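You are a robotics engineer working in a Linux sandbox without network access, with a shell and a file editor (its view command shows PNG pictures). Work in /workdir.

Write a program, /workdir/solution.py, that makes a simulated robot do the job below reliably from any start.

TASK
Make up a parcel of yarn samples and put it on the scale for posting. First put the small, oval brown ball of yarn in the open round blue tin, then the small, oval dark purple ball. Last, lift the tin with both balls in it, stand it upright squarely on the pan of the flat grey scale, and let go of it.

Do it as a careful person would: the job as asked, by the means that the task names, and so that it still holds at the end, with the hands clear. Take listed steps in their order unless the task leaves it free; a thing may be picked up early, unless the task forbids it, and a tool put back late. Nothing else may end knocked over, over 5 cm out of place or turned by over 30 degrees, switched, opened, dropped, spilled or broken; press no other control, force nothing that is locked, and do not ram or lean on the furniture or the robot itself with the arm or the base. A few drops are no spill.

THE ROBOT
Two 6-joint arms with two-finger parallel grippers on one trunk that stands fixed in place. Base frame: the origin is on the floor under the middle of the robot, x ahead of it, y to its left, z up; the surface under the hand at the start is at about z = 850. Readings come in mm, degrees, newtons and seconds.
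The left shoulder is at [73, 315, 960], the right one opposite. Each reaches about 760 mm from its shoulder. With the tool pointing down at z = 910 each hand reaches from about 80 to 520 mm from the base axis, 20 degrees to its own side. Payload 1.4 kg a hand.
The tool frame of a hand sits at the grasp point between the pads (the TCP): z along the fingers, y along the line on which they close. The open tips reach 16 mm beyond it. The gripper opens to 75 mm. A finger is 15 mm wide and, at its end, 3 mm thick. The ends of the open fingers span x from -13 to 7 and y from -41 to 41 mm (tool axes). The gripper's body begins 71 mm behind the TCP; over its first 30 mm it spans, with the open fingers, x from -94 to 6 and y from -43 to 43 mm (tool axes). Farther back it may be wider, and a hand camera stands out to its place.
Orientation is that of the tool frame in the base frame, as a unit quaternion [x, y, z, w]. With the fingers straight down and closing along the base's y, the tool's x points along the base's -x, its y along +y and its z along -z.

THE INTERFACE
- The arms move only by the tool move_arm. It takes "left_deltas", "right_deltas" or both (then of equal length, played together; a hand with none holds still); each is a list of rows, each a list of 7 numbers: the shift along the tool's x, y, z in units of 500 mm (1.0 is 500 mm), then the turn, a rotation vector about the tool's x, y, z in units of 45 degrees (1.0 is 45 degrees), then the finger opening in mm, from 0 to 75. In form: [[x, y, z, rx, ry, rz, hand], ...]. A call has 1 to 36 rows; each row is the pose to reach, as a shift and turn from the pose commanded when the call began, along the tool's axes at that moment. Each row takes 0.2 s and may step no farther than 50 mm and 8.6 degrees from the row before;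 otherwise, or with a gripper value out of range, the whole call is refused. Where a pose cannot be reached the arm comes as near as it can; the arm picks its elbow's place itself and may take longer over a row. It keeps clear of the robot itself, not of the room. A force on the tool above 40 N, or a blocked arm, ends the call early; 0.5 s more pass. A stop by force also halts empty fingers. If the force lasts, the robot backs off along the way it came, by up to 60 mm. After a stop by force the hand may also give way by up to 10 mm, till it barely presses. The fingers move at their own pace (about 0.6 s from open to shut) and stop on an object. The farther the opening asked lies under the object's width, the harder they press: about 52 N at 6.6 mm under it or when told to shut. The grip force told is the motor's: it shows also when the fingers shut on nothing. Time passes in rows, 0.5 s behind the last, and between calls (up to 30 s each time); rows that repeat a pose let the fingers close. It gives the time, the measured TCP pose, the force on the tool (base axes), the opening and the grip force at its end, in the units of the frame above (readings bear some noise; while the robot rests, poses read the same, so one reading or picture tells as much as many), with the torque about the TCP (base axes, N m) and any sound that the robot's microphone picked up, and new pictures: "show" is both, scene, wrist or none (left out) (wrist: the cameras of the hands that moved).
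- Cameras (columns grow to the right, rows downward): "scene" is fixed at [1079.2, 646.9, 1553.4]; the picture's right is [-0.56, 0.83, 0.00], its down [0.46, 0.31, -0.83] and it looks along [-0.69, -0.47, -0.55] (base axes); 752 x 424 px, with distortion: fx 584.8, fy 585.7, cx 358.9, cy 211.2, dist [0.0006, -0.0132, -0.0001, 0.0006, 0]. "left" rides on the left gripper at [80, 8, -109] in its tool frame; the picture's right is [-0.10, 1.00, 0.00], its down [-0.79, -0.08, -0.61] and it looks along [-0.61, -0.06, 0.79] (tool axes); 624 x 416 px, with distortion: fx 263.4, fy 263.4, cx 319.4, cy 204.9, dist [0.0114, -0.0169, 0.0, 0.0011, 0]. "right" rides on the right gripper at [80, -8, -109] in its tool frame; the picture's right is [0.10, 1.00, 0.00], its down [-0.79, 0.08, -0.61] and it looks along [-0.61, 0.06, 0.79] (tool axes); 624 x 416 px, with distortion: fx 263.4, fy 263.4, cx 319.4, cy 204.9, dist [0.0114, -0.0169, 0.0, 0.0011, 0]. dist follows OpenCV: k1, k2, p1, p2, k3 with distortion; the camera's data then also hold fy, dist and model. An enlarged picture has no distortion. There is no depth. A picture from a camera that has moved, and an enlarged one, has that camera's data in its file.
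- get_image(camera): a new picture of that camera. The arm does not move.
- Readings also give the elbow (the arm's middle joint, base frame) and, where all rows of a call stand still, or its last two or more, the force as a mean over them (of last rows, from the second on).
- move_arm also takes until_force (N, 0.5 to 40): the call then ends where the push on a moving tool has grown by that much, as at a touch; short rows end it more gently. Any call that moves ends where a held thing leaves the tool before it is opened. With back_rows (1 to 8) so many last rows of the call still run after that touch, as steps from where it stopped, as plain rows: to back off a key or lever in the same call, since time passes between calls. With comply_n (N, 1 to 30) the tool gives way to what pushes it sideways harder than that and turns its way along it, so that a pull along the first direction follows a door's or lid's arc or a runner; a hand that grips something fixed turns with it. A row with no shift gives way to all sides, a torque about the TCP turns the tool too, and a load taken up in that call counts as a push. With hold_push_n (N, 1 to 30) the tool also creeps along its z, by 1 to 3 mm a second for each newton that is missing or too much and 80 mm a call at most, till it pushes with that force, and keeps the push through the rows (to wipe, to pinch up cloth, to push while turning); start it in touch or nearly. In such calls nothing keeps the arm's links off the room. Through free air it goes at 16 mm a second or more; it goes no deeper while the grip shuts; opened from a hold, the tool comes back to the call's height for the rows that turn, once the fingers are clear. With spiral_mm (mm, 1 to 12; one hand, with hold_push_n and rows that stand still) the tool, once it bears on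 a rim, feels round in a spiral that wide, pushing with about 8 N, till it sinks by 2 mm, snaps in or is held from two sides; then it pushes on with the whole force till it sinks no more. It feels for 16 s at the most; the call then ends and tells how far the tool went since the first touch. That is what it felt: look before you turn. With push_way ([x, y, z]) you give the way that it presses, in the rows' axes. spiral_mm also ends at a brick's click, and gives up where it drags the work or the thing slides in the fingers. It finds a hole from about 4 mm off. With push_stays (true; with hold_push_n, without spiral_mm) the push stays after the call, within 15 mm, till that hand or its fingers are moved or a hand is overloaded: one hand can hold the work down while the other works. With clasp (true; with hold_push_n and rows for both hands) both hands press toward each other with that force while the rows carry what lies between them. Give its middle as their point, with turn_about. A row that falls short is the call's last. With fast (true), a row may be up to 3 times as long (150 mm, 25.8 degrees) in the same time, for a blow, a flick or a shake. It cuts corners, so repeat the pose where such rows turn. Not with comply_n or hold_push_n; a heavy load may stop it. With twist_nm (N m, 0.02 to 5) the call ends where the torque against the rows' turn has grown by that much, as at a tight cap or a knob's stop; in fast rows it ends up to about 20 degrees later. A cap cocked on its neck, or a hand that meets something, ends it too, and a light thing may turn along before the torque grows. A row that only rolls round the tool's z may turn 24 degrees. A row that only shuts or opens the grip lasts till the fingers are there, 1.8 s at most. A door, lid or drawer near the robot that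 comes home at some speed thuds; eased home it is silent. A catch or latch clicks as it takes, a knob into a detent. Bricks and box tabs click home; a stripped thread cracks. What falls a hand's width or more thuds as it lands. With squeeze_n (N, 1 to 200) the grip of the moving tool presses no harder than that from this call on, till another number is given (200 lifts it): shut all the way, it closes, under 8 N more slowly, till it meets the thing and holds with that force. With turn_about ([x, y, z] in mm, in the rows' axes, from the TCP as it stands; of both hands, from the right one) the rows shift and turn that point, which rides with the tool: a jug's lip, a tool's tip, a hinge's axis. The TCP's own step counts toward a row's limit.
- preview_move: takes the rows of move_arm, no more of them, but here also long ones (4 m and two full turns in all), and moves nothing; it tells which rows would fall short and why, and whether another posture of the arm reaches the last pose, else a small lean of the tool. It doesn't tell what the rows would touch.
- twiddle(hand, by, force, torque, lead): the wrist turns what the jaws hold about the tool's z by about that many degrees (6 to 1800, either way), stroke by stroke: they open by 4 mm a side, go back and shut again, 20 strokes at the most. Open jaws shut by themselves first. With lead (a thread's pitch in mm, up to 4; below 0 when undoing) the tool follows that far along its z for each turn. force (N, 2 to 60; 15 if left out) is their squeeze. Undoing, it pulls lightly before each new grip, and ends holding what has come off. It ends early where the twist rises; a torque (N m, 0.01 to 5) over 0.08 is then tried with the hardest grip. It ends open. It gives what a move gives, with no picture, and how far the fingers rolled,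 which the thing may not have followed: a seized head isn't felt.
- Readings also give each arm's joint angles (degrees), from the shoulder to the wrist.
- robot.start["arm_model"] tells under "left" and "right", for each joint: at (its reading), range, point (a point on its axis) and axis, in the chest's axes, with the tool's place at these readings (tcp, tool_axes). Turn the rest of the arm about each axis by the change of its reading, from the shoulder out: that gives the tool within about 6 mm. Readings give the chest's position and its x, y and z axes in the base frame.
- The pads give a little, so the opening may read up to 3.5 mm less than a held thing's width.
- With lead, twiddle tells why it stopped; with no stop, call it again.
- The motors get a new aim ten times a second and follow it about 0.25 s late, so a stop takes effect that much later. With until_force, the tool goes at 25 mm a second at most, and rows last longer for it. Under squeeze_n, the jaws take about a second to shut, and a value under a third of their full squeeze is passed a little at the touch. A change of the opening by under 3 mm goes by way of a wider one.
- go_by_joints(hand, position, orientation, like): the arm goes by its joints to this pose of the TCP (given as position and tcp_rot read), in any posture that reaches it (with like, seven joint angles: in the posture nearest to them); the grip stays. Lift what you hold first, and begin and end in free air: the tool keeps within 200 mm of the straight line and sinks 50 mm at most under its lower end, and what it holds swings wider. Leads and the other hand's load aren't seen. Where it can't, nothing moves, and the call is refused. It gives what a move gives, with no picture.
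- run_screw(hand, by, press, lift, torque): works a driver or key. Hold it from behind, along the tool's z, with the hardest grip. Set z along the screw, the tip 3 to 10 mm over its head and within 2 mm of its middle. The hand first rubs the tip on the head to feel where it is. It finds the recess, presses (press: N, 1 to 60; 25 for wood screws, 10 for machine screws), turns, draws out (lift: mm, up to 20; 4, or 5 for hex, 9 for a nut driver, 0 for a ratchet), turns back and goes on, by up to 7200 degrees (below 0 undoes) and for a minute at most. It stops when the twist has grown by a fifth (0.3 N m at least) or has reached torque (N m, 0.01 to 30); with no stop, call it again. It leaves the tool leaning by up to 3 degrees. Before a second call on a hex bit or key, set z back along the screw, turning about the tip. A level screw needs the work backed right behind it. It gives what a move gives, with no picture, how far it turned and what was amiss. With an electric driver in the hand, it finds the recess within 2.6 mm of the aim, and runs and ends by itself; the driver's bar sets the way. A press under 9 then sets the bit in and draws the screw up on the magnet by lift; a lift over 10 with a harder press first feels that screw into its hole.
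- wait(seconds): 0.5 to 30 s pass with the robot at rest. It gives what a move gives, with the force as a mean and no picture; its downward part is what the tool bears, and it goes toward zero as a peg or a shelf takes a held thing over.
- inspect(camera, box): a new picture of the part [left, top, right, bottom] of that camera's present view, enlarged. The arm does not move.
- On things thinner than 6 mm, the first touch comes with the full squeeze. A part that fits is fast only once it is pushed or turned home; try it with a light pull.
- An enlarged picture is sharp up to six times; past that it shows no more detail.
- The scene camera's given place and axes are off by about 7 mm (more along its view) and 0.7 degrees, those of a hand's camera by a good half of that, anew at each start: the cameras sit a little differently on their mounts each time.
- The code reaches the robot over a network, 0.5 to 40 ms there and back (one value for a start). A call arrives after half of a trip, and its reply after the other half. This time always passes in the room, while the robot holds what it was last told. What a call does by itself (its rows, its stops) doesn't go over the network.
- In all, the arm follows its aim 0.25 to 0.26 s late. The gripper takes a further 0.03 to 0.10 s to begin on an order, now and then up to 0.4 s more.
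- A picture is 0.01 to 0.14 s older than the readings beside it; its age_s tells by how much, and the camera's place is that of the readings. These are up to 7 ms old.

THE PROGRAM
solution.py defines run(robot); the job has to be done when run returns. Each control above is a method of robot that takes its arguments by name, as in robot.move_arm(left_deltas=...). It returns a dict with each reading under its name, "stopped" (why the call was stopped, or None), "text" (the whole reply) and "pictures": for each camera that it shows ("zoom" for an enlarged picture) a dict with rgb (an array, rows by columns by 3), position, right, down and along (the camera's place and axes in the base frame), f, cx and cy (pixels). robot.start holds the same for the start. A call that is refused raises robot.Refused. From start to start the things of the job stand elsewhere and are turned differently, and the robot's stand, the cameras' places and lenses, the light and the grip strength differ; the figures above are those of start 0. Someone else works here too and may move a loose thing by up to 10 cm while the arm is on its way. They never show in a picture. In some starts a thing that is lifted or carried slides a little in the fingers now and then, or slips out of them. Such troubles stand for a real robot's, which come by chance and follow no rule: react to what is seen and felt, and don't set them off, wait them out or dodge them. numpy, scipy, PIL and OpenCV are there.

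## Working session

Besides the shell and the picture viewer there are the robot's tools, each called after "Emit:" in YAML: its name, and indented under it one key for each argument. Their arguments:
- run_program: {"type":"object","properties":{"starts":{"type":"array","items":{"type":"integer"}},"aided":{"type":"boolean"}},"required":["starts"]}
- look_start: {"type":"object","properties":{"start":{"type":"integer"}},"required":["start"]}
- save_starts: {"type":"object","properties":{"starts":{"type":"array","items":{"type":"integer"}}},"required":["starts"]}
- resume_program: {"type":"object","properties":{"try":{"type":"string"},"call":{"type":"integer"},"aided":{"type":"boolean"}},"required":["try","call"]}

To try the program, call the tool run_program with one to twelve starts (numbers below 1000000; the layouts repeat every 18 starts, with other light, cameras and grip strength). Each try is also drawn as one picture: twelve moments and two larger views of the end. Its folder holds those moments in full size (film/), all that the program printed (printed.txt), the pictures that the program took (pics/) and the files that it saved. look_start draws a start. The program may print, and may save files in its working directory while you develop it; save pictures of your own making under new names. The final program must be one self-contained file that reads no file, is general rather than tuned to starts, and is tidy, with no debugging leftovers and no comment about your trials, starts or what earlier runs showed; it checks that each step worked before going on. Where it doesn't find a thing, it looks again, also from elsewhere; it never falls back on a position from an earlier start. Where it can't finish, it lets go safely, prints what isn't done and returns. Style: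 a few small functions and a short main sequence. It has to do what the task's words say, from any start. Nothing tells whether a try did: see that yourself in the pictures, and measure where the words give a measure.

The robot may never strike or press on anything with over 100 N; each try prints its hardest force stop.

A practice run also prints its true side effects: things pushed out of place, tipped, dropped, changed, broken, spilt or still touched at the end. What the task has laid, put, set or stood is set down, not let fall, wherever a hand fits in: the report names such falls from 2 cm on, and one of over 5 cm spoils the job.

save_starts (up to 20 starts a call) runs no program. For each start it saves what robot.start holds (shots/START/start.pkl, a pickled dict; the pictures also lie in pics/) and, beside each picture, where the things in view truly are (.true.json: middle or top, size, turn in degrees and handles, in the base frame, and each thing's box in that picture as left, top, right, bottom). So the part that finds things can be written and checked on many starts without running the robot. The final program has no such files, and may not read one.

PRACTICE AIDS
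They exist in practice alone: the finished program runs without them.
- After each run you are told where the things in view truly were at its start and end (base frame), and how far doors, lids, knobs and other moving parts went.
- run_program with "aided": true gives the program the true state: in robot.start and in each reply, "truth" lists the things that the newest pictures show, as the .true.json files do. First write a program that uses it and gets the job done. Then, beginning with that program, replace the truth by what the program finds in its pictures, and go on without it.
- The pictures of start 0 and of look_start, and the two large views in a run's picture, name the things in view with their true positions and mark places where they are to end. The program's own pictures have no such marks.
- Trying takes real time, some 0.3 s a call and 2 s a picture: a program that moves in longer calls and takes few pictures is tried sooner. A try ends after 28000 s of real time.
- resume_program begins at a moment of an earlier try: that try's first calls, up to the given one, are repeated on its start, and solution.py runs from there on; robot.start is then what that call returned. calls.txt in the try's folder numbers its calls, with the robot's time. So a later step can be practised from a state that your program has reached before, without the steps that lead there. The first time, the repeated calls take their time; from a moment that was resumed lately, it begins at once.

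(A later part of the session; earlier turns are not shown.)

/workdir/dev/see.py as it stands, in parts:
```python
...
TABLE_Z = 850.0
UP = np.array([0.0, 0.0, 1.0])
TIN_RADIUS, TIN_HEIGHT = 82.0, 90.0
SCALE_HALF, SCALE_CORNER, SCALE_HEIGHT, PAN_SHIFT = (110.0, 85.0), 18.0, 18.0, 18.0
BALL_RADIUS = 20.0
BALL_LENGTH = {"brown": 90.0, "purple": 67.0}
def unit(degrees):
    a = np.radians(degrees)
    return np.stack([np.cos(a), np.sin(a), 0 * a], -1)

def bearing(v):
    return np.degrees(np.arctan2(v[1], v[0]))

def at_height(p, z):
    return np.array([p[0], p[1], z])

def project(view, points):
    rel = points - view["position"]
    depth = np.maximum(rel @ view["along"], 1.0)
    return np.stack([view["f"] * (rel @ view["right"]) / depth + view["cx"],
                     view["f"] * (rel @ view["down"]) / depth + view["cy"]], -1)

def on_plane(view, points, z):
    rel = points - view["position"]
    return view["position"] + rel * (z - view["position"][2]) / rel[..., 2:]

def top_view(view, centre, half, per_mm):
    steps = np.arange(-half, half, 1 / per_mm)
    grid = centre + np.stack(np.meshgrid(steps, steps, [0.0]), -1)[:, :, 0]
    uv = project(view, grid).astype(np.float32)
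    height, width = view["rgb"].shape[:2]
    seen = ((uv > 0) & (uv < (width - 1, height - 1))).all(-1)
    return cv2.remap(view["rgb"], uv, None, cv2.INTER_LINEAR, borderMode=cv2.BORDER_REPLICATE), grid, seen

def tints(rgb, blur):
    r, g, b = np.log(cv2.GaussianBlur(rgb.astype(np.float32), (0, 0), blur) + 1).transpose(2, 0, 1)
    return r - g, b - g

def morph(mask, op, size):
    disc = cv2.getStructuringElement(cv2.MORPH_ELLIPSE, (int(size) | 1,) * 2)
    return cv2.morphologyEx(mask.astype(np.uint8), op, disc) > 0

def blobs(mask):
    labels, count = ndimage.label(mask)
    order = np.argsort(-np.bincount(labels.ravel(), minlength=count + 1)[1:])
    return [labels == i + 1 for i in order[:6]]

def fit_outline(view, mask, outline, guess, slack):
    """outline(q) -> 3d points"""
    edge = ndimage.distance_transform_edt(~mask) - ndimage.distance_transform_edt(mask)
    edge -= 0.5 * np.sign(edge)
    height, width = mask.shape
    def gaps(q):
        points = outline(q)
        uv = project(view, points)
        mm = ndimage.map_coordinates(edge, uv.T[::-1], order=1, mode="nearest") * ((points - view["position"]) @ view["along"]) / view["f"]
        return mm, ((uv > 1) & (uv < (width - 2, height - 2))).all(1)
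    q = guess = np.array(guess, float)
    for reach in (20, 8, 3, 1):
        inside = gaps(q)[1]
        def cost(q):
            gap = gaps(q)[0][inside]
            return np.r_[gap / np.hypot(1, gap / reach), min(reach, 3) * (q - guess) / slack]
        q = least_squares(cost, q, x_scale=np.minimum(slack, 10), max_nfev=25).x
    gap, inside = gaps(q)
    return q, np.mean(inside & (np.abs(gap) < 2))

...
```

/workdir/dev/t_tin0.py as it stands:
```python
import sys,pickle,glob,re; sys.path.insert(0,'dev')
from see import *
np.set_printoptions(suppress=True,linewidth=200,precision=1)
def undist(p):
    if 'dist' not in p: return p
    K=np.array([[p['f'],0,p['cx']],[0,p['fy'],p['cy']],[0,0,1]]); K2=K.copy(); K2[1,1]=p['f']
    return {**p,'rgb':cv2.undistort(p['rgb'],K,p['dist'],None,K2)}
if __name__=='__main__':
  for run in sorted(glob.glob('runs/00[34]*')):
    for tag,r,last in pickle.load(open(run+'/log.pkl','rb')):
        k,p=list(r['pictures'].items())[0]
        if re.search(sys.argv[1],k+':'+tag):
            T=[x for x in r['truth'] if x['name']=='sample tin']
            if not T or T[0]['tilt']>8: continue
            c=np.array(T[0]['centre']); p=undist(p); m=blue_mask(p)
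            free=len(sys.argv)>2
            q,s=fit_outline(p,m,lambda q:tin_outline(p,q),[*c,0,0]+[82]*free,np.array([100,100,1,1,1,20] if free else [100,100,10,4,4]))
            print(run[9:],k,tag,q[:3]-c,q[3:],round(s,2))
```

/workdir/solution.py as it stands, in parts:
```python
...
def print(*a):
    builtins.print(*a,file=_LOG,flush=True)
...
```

```bash
cd /workdir; python3 - <<'E'
s=open('dev/see.py').read()
s=s[:s.index('def fit_outline')].replace('82.0, 90.0','83.0, 90.0')
s+='''def fit_outline(view, mask, outline, guesses, slack):
    edge = ndimage.distance_transform_edt(~mask) - ndimage.distance_transform_edt(mask)
    edge -= 0.5 * np.sign(edge)

    def gaps(q):
        points = outline(q)
        mm_per_px = (points - view["position"]) @ view["along"] / view["f"]
        return mm_per_px * ndimage.map_coordinates(edge, project(view, points).T[::-1], order=1, cval=1e3)

    q = guess = min(guesses, key=lambda g: np.minimum(np.abs(gaps(g)), 15).sum())
    for reach in (8, 3, 1):
        used = np.abs(gaps(q)) < 25

        def misfit(q):
            gap = gaps(q)[used]
            return np.r_[gap / np.hypot(1, gap / reach), min(reach, 3) * (q - guess) / slack]
        q = least_squares(misfit, q, bounds=(guess - 3 * slack, guess + 3 * slack), max_nfev=25).x
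    return q, np.mean(np.abs(gaps(q)) < 2.5)

def around(point, span, step):
    steps = np.arange(-span, span + 1, step)
    return [point + (dx, dy, 0) for dx in steps for dy in steps]

def tin_outline(view, q):
    turn = Rotation.from_rotvec([q[3], q[4], 0], degrees=True).as_matrix()
    eye = (view["position"] - q[:3]) @ turn
    spread = np.degrees(np.arccos(min(0.9, TIN_RADIUS / np.hypot(*eye[:2]))))
    foot = TIN_RADIUS * unit(bearing(eye) + np.linspace(-spread, spread, 30))
    sides = foot[[0, -1], None] + np.linspace(5, TIN_HEIGHT - 5, 12)[:, None] * UP
    return np.vstack([foot, foot + TIN_HEIGHT * UP, *sides]) @ turn.T + q[:3]

def see_tin(view, near, span, loose):
    red, blue = tints(view["rgb"], 0.8)
    mask = ndimage.binary_fill_holes(morph(blue - red > 0.16, cv2.MORPH_CLOSE, 5))
    guesses = [np.r_[p, 0, 0] for p in around(near, span, 12)]
    slack = np.array([20, 20, 8, 4, 4] if loose else [20, 20, 0.1, 0.5, 0.5])
    return fit_outline(view, mask, lambda q: tin_outline(view, q), guesses, slack)

def scale_outline(q):
    a, b = SCALE_HALF
    run = np.linspace(-1, 1, 16)[:, None]
    edges = [s * ((a - SCALE_CORNER) * run * (1, 0, 0) + (0, b, 0)) for s in (1, -1)]
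    edges += [s * ((b - SCALE_CORNER) * run * (0, 1, 0) + (a, 0, 0)) for s in (1, -1)]
    return np.vstack(edges) @ Rotation.from_rotvec([q[3], q[4], 0], degrees=True).as_matrix().T @ np.array([unit(q[5]), unit(q[5] + 90), UP]) + q[:3]

def pale_mask(view):
    red, blue = tints(view["rgb"], 0.8)
    light = view["rgb"].mean(-1)
    wood = blue - red < -0.3
    return ndimage.binary_fill_holes(morph(~wood & (blue - red < 0.16) & (light > np.median(light[wood])), cv2.MORPH_OPEN, 5))

def see_scale(view, near, span, loose):
    guesses = [np.r_[p, 0, 0, yaw] for p in around(near, span, 20) for yaw in range(-90, 90, 15)]
    slack = np.array([20, 20, 8, 4, 4, 15] if loose else [20, 20, 0.1, 0.3, 0.3, 15])
    return fit_outline(view, pale_mask(view), scale_outline, guesses, slack)

def yarn_mask(rgb, colour, per_mm):
    light = np.log(rgb.astype(np.float32).mean(-1) + 15)
    strands = np.abs(cv2.GaussianBlur(light, (0, 0), 0.7) - cv2.GaussianBlur(light, (0, 0), 1.6))
    texture = cv2.medianBlur(np.clip(4000 * strands, 0, 255).astype(np.uint8), 15)
    red, blue = tints(rgb, 2.5)
    if colour == "brown":
        hue = (blue < -0.07) & (red > 0.05) & (red < 0.42)
    else:
        hue = (blue > 0.0) & (red > 0.07) & (red - blue < 0.33)
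    return hue, texture

def ball_surface(colour, q):
    along, turn = np.meshgrid(np.linspace(-1, 1, 7), np.radians(np.arange(0, 360, 20)))
    radius = BALL_RADIUS * (1 - 0.3 * along ** 2)
    local = np.stack([along * BALL_LENGTH[colour] / 2, radius * np.cos(turn), radius * np.sin(turn)], -1)
    return local.reshape(-1, 3) @ np.array([unit(q[2]), unit(q[2] + 90), UP]) + (q[0], q[1], TABLE_Z + BALL_RADIUS)

def see_ball(view, colour, near, half, dbg=None):
    z = TABLE_Z + BALL_RADIUS
    rgb, grid, seen = top_view(view, at_height(near, z), half, 1.5)
    hue, texture = yarn_mask(rgb, colour, 1.5)
    mask = seen & hue & (texture > max(45, 2.5 * np.median(texture[seen])))
    mask = morph(ndimage.binary_fill_holes(morph(mask, cv2.MORPH_CLOSE, 7)), cv2.MORPH_OPEN, 27)
    ways = unit(np.arange(0, 360, 15)).T
    found = []
    for blob in blobs(mask):
        points = grid[blob]
        extent = (points @ ways).max(0)
        def misfit(q):
            return (on_plane(view, ball_surface(colour, q), z) @ ways).max(0) - extent
        fit = min((least_squares(misfit, [*points.mean(0)[:2], yaw], loss="soft_l1", f_scale=2, max_nfev=20) for yaw in (0, 60, 120)), key=lambda f: f.cost)
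        found.append((np.abs(fit.fun).mean(), fit.x, fit.fun.mean()))
    if dbg is not None: dbg.update(rgb=rgb, mask=mask, hue=hue, texture=texture, grid=grid)
    return sorted(found, key=lambda f: f[0])
'''
open('dev/see.py','w').write(s)
E
cat > dev/t_ball.py <<'E'
import sys,pickle,glob,re; sys.path.insert(0,'dev')
from see import *
from t_tin0 import undist
ims=[]
for run in sorted(glob.glob('runs/00[34]*')):
    done=set()
    for tag,r,last in pickle.load(open(run+'/log.pkl','rb')):
        k,p=list(r['pictures'].items())[0]
        if re.search(sys.argv[1],k+':'+tag) and tag not in done:
            done.add(tag)
            col='brown' if 'waln' in tag else 'purple'
            T=[x for x in r['truth'] if x['name'] in tag]
            if not T: continue
            c=np.array(T[0]['centre']); p=undist(p); d={}
            f=see_ball(p,col,c,110,d)
            print(run[9:],tag[:9],[(round(float(a),1),round(float(m),1),(q-[*c[:2],0]).round(0).tolist()) for a,q,m in f[:2]])
            im=d['rgb'][:,:,::-1].copy(); im=cv2.convertScaleAbs(im,alpha=1.5)
            cv2.drawContours(im,cv2.findContours(d['mask'].astype(np.uint8),0,1)[0],-1,(0,255,0),1)
            if f:
                P=on_plane(p,ball_surface(col,f[0][1]),870); cv2.polylines(im,[cv2.convexHull(((P-d['grid'][0,0])[:,:2]*1.5).astype(np.int32))],True,(0,0,255),1)
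            ims.append(cv2.resize(im,(250,250),interpolation=cv2.INTER_AREA))
cols=6
while len(ims)%cols: ims.append(np.zeros_like(ims[0]))
cv2.imwrite('dev/a.png',np.vstack([np.hstack(ims[i:i+cols]) for i in range(0,len(ims),cols)]))
E
python3 dev/t_ball.py 'zoom:(zoom|prez)'
```

```text
start2 zoom waln [(2.9, -2.9, [-8.0, -26.0, -1.0])]
start2 prez waln [(5.0, -5.0, [17.0, -3.0, 180.0])]
start2 zoom dams [(4.2, 4.2, [-8.0, -25.0, 5.0])]
start2 prez dams [(2.7, 2.6, [16.0, 0.0, 2.0])]
start0 zoom waln [(2.8, -2.7, [-13.0, -13.0, -2.0])]
start0 prez waln [(1.0, -0.7, [-11.0, 6.0, -3.0])]
start0 zoom dams [(1.7, 1.5, [-12.0, -14.0, 0.0])]
start0 prez dams [(4.6, 4.6, [-10.0, 7.0, -2.0])]
start1 zoom waln [(4.1, -4.1, [-15.0, -5.0, 4.0])]
start1 prez waln [(8.5, -8.5, [21.0, -13.0, -5.0])]
start1 zoom dams [(1.8, 1.8, [-11.0, -3.0, 180.0])]
start1 prez dams [(1.6, 0.6, [28.0, -11.0, -2.0])]
start10 zoom waln [(2.9, -2.9, [2.0, 1.0, 0.0])]
start10 prez waln [(2.9, -2.9, [5.0, -5.0, 1.0])]
start10 zoom dams [(2.1, 2.1, [4.0, 1.0, -1.0])]
start10 prez dams [(6.7, 6.7, [16.0, -3.0, 2.0])]
start15 zoom waln [(2.3, -2.2, [-8.0, -11.0, -1.0])]
start15 prez waln [(4.1, 2.7, [-9.0, -2.0, 1.0])]
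start15 zoom dams [(2.9, 2.9, [-6.0, -7.0, 175.0])]
start15 prez dams [(5.9, 5.9, [-11.0, 0.0, 0.0])]
start17 zoom waln [(2.7, -2.7, [4.0, -1.0, -2.0])]
start17 prez waln [(2.3, -0.2, [12.0, -7.0, 181.0])]
start17 zoom dams [(2.3, 2.2, [8.0, -1.0, -0.0])]
start17 prez dams [(3.9, 2.6, [34.0, 0.0, 0.0])]
start3 zoom waln [(2.6, -2.6, [-5.0, 4.0, 1.0])]
start3 prez waln [(5.1, 3.6, [-6.0, 1.0, 1.0])]
start3 zoom dams [(2.5, 2.5, [-4.0, 5.0, 2.0])]
start3 prez dams [(11.1, 11.1, [-16.0, 4.0, 2.0])]
start7 zoom waln [(2.4, -2.4, [19.0, 10.0, 0.0])]
start7 prez waln [(6.6, 6.1, [-15.0, -3.0, -1.0])]
start7 zoom dams [(1.6, 1.5, [19.0, 12.0, 2.0])]
start7 prez dams [(5.8, 5.8, [-15.0, -1.0, 178.0])]
start9 zoom waln [(1.9, -1.8, [1.0, -5.0, -1.0])]
start9 prez waln [(2.3, -0.1, [2.0, -9.0, 185.0])]
start9 zoom dams [(3.6, 3.6, [0.0, -5.0, -0.0])]
start9 prez dams [(2.3, 2.2, [-1.0, -3.0, 3.0])]
```

View /workdir/dev/a.png

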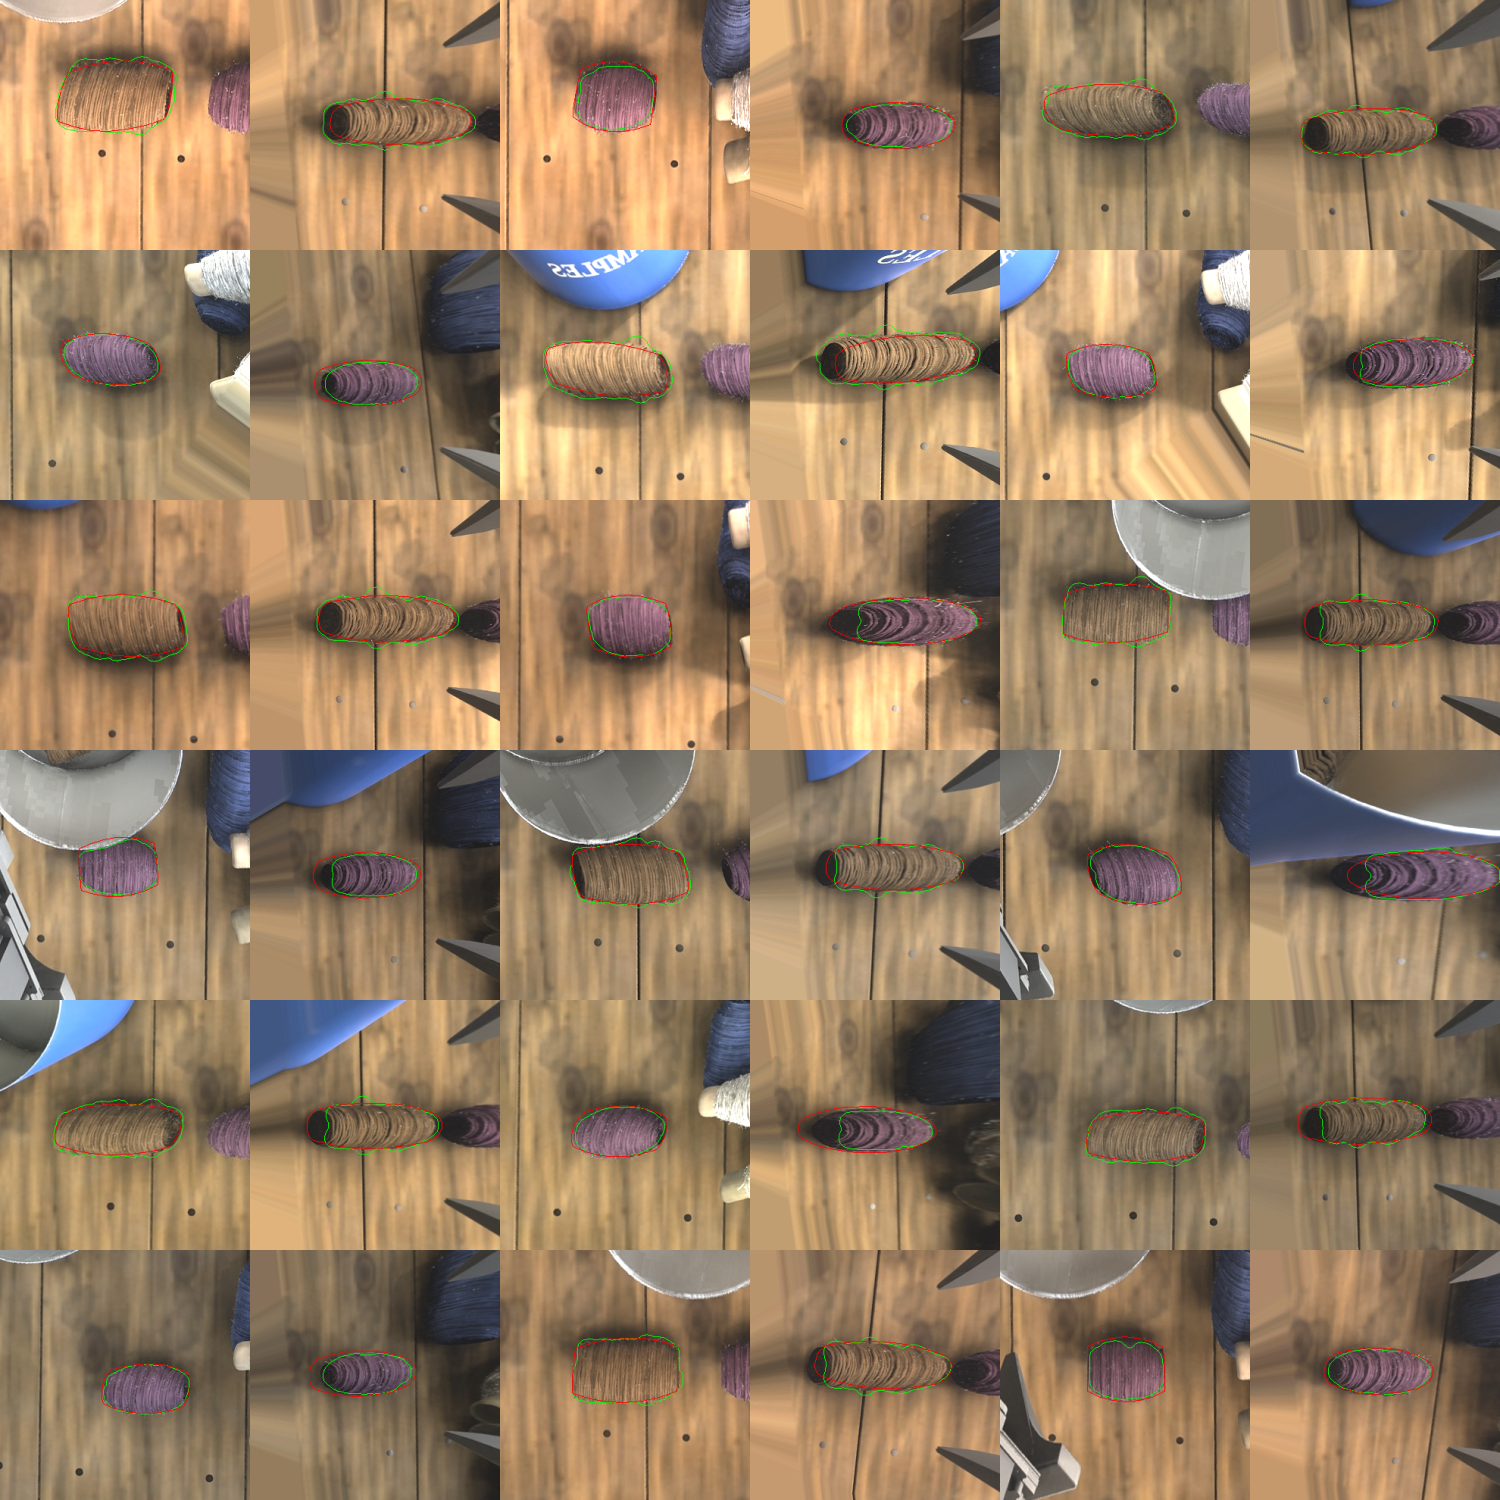

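```bash
cd /workdir; cat > dev/t_dark.py <<'E'
import sys,pickle,glob,re; sys.path.insert(0,'dev')
from see import *
ims=[]
for run,pat in [('004_start1','prez waln'),('004_start7','prez waln'),('004_start3','prez dams'),('004_start15','prez dams')]:
    for tag,r,last in pickle.load(open('runs/'+run+'/log.pkl','rb')):
        k,p=list(r['pictures'].items())[0]
        if re.search(pat,k+':'+tag):
            rgb=p['rgb'][:,170:450]
            u,v=tints(rgb,2); L=cv2.GaussianBlur(rgb.mean(-1),(0,0),2); h,t=yarn_mask(rgb,'brown',1)
            cm=lambda a,lo,hi: cv2.applyColorMap(np.clip((a-lo)/(hi-lo)*255,0,255).astype(np.uint8),cv2.COLORMAP_TURBO)
            ims.append(cv2.resize(np.hstack([rgb[:,:,::-1],cm(L,20,100),cm(v,-0.3,0.3),cm(t.astype(float),0,255)]),None,fx=0.66,fy=0.66,interpolation=cv2.INTER_AREA))
            print(run,pat,np.percentile(L,[0.1,1,10,50]).round()); break
cv2.imwrite('dev/a.png',np.vstack([np.hstack(ims[i:i+2]) for i in range(0,4,2)]))
E
python3 dev/t_dark.py
```

```text
004_start1 prez waln [22. 23. 50. 87.]
004_start7 prez waln [21. 22. 32. 60.]
004_start3 prez dams [24. 24. 31. 62.]
004_start15 prez dams [21. 21. 28. 55.]
```

View /workdir/dev/a.png

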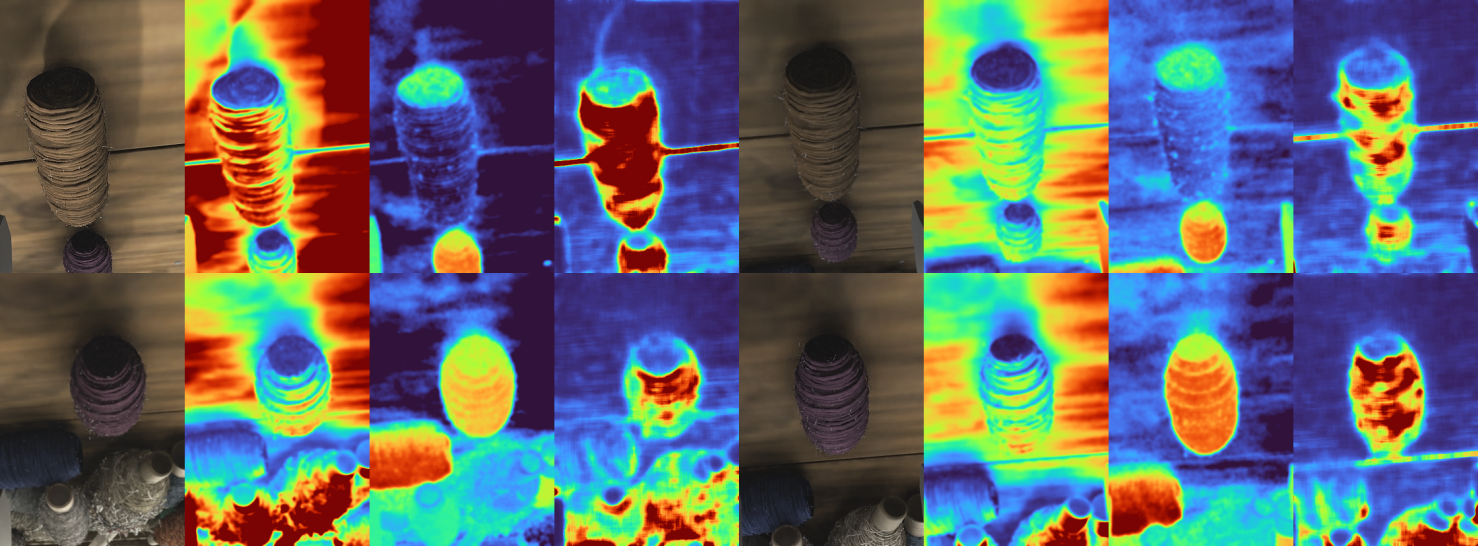

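```bash
cd /workdir; python3 - <<'E'
s=open('dev/see.py').read()
s=s[:s.index('def fit_outline')]
s+='''def px_per_mm(view, point):
    return view["f"] / ((point - view["position"]) @ view["along"])

def fit_outline(view, mask, outline, guesses, slack):
    edge = ndimage.distance_transform_edt(~mask) - ndimage.distance_transform_edt(mask)
    edge = (edge - 0.5 * np.sign(edge))

    def gaps(q):
        return ndimage.map_coordinates(edge, outline(q).T[::-1], order=1, cval=1e3) / px_per_mm(view, q[:3])

    q = guess = min(guesses, key=lambda g: np.minimum(np.abs(gaps(g)), 15).sum())
    for reach in (8, 3, 1.5):
        used = np.abs(gaps(q)) < 25

        def misfit(q):
            gap = gaps(q)[used]
            return np.r_[gap / np.hypot(1, gap / reach), min(reach, 3) * (q - guess) / slack]
        q = least_squares(misfit, q, bounds=(guess - 3 * slack, guess + 3 * slack), max_nfev=25).x
    return q, np.mean(np.abs(gaps(q)) < 2.5)

def around(point, span, step):
    steps = np.arange(-span, span + 1, step)
    return [point + (dx, dy, 0) for dx in steps for dy in steps]

def tin_outline(view, q):
    turn = Rotation.from_rotvec([q[3], q[4], 0], degrees=True).as_matrix()
    eye = (view["position"] - q[:3]) @ turn
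    spread = np.degrees(np.arccos(min(0.9, TIN_RADIUS / np.hypot(*eye[:2]))))
    foot = TIN_RADIUS * unit(bearing(eye) + np.linspace(-spread, spread, 30))
    sides = foot[[0, -1], None] + np.linspace(5, TIN_HEIGHT - 5, 12)[:, None] * UP
    return project(view, np.vstack([foot, foot + TIN_HEIGHT * UP, *sides]) @ turn.T + q[:3])

def see_tin(view, near, span, loose):
    red, blue = tints(view["rgb"], 0.8)
    mask = ndimage.binary_fill_holes(morph(blue - red > 0.16, cv2.MORPH_CLOSE, 5))
    guesses = [np.r_[p, 0, 0] for p in around(near, span, 12)]
    slack = np.array([20, 20, 8, 4, 4] if loose else [20, 20, 0.1, 0.5, 0.5])
    return fit_outline(view, mask, lambda q: tin_outline(view, q), guesses, slack)

def scale_outline(view, q):
    a, b = SCALE_HALF
    run = np.linspace(-1, 1, 16)[:, None]
    edges = [s * ((a - SCALE_CORNER) * run * (1, 0, 0) + (0, b, 0)) for s in (1, -1)]
    edges += [s * ((b - SCALE_CORNER) * run * (0, 1, 0) + (a, 0, 0)) for s in (1, -1)]
    return project(view, Rotation.from_euler("XYZ", q[3:], degrees=True).apply(np.vstack(edges)) + q[:3])

def pale_mask(view):
    red, blue = tints(view["rgb"], 0.8)
    light = view["rgb"].mean(-1)
    wood = blue - red < -0.3
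    return ndimage.binary_fill_holes(morph(~wood & (blue - red < 0.16) & (light > np.median(light[wood])), cv2.MORPH_OPEN, 5))

def see_scale(view, near, span, loose):
    guesses = [np.r_[p, 0, 0, yaw] for p in around(near, span, 20) for yaw in range(-90, 90, 15)]
    slack = np.array([20, 20, 8, 4, 4, 15] if loose else [20, 20, 0.1, 0.3, 0.3, 15])
    return fit_outline(view, pale_mask(view), lambda q: scale_outline(view, q), guesses, slack)

def yarn_mask(view, colour):
    rgb = view["rgb"]
    light = rgb.astype(np.float32).mean(-1)
    strands = np.abs(cv2.GaussianBlur(np.log(light + 15), (0, 0), 0.7) - cv2.GaussianBlur(np.log(light + 15), (0, 0), 1.6))
    texture = cv2.medianBlur(np.clip(4000 * strands, 0, 255).astype(np.uint8), 13)
    black, usual = np.percentile(light, [0.2, 50])
    dark = cv2.GaussianBlur(light, (0, 0), 2) < black + 0.17 * (usual - black)
    red, blue = tints(rgb, 2)
    if colour == "brown":
        return (texture > max(TH, 3 * np.median(texture))) & (blue < -0.05) & (red > 0.05) & (red < 0.42) | dark & (blue < 0.01)
    return (blue > -0.01) & ((red > 0.07) & (red - blue < 0.33) | dark)
TH=70
def ball_outline(view, colour, q):
    along, turn = np.meshgrid(np.linspace(-1, 1, 9), np.radians(np.arange(0, 360, 15)))
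    radius = RAD[colour] * (1 - TAPER[colour] * along ** 2)
    local = np.stack([along * BALL_LENGTH[colour] / 2, radius * np.cos(turn), radius * np.sin(turn)], -1)
    surface = local.reshape(-1, 3) @ np.array([unit(q[3]), unit(q[3] + 90), UP]) + q[:3]
    middle, ways = project(view, q[:3]), unit(np.arange(0, 360, 7.5))[:, :2]
    extent = ((project(view, surface) - middle) @ ways.T).max(0)
    return middle + ways * (extent / np.maximum(ways @ ways.T, 1e-3)).min(1)[:, None]
RAD={'brown':21.,'purple':21.}; TAPER={'brown':0.3,'purple':0.4}
def ray_hit(view, u, v, z):
    ray = view["along"] + ((u - view["cx"]) * view["right"] + (v - view["cy"]) * view["down"]) / view["f"]
    return view["position"] + ray * (z - view["position"][2]) / ray[2]

def see_ball(view, colour, near, loose, dbg=None):
    size = px_per_mm(view, near)
    mask = morph(ndimage.binary_fill_holes(morph(yarn_mask(view, colour), cv2.MORPH_CLOSE, 4 * size)), cv2.MORPH_OPEN, 18 * size)
    slack = np.array([20, 20, 6 if loose else 0.1, 20])
    found = []
    for blob in blobs(mask):
        v, u = ndimage.center_of_mass(blob)
        middle = ray_hit(view, u, v, TABLE_Z + BALL_RADIUS)
        if np.linalg.norm(middle - near) < 200:
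            guesses = [np.r_[p, yaw] for p in around(middle, 10, 10) for yaw in range(-90, 90, 15)]
            found.append(fit_outline(view, blob, lambda q: ball_outline(view, colour, q), guesses, slack))
    if dbg is not None: dbg.update(mask=mask)
    return sorted(found, key=lambda f: -f[1])
'''
open('dev/see.py','w').write(s)
E
cat > dev/t_ball.py <<'E'
import sys,pickle,glob,re; sys.path.insert(0,'dev')
from see import *
from t_tin0 import undist
ims=[]
for run in sorted(glob.glob('runs/00[34]*')):
    done=set(); line=run[9:].ljust(8)
    for tag,r,last in pickle.load(open(run+'/log.pkl','rb')):
        k,p=list(r['pictures'].items())[0]
        if re.search(sys.argv[1],k+':'+tag) and tag not in done:
            done.add(tag)
            col='brown' if 'waln' in tag else 'purple'
            T=[x for x in r['truth'] if x['name'] in tag]
            if not T: continue
            c=np.array(T[0]['centre']); p=undist(p); d={}
            f=see_ball(p,col,c,'prez' in tag,d)
            line+=' |'+tag[:6]+str([(round(float(a),2),(q-[*c,0]).round(0).astype(int).tolist()) for q,a in f[:1]]+[round(float(a),2) for q,a in f[1:]]).replace(' ','')
            im=p['rgb'][:,:,::-1].copy(); im=cv2.convertScaleAbs(im,alpha=1.6)
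            cv2.drawContours(im,cv2.findContours(d['mask'].astype(np.uint8),0,1)[0],-1,(0,255,0),1)
            if f: cv2.polylines(im,[ball_outline(p,col,f[0][0]).round().astype(np.int32)],True,(0,0,255),1)
            u,v=project(p,f[0][0][:3] if f else c); h=px_per_mm(p,c)*62
            ims.append(cv2.resize(cv2.getRectSubPix(im,(int(2*h),int(2*h)),(u,v)),(166,166),interpolation=cv2.INTER_AREA))
    print(line)
cols=8
while len(ims)%cols: ims.append(np.zeros_like(ims[0]))
cv2.imwrite('dev/a.png',np.vstack([np.hstack(ims[i:i+cols]) for i in range(0,len(ims),cols)]))
E
time python3 dev/t_ball.py 'zoom:(zoom|prez)'
```

```text
start2   |zoom w[(0.96,[-7,-28,1,3]),0.6] |prez w[(0.83,[11,-2,-1,4])] |zoom d[(0.58,[-7,-23,1,17])] |prez d[(1.0,[19,0,-1,1])]
start0   |zoom w[(0.92,[-12,-12,1,-3])] |prez w[(0.73,[-1,7,-13,1])] |zoom d[(1.0,[-12,-14,1,1])] |prez d[(1.0,[2,7,-9,-2])]
start1   |zoom w[(0.75,[-12,-3,1,-2])] |prez w[(1.0,[-2,-12,13,-1])] |zoom d[(1.0,[-11,-3,1,1])] |prez d[(1.0,[11,-9,11,-2])]
start10  |zoom w[(0.9,[3,5,1,-4])] |prez w[(1.0,[1,-4,3,0])] |zoom d[(0.98,[4,1,1,2]),0.15] |prez d[(1.0,[19,-3,-1,3])]
start15  |zoom w[(0.79,[-6,-14,1,4])] |prez w[(1.0,[-7,-2,-4,0])] |zoom d[(0.71,[-7,-10,1,3])] |prez d[(1.0,[3,-1,-10,0])]
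start17  |zoom w[(0.92,[3,-2,1,0]),0.35] |prez w[(0.83,[-1,-5,3,2])] |zoom d[(0.98,[8,-1,1,3])] |prez d[(0.96,[1,0,10,0])]
start3   |zoom w[(0.71,[-4,3,1,2])] |prez w[(0.98,[-4,2,-5,0])] |zoom d[(1.0,[-5,6,1,0])] |prez d[(1.0,[12,4,-10,1])]
start7   |zoom w[(0.96,[19,10,1,2])] |prez w[(0.73,[-4,-3,-8,-2])] |zoom d[(1.0,[19,12,1,0])] |prez d[(1.0,[5,-2,-14,-2])]
start9   |zoom w[(0.92,[1,-6,1,1])] |prez w[(0.94,[-8,-6,3,3])] |zoom d[(0.58,[0,-3,1,-1])] |prez d[(1.0,[1,-3,0,3])]
real	0m18.617s
user	0m17.461s
sys	0m1.272s
```

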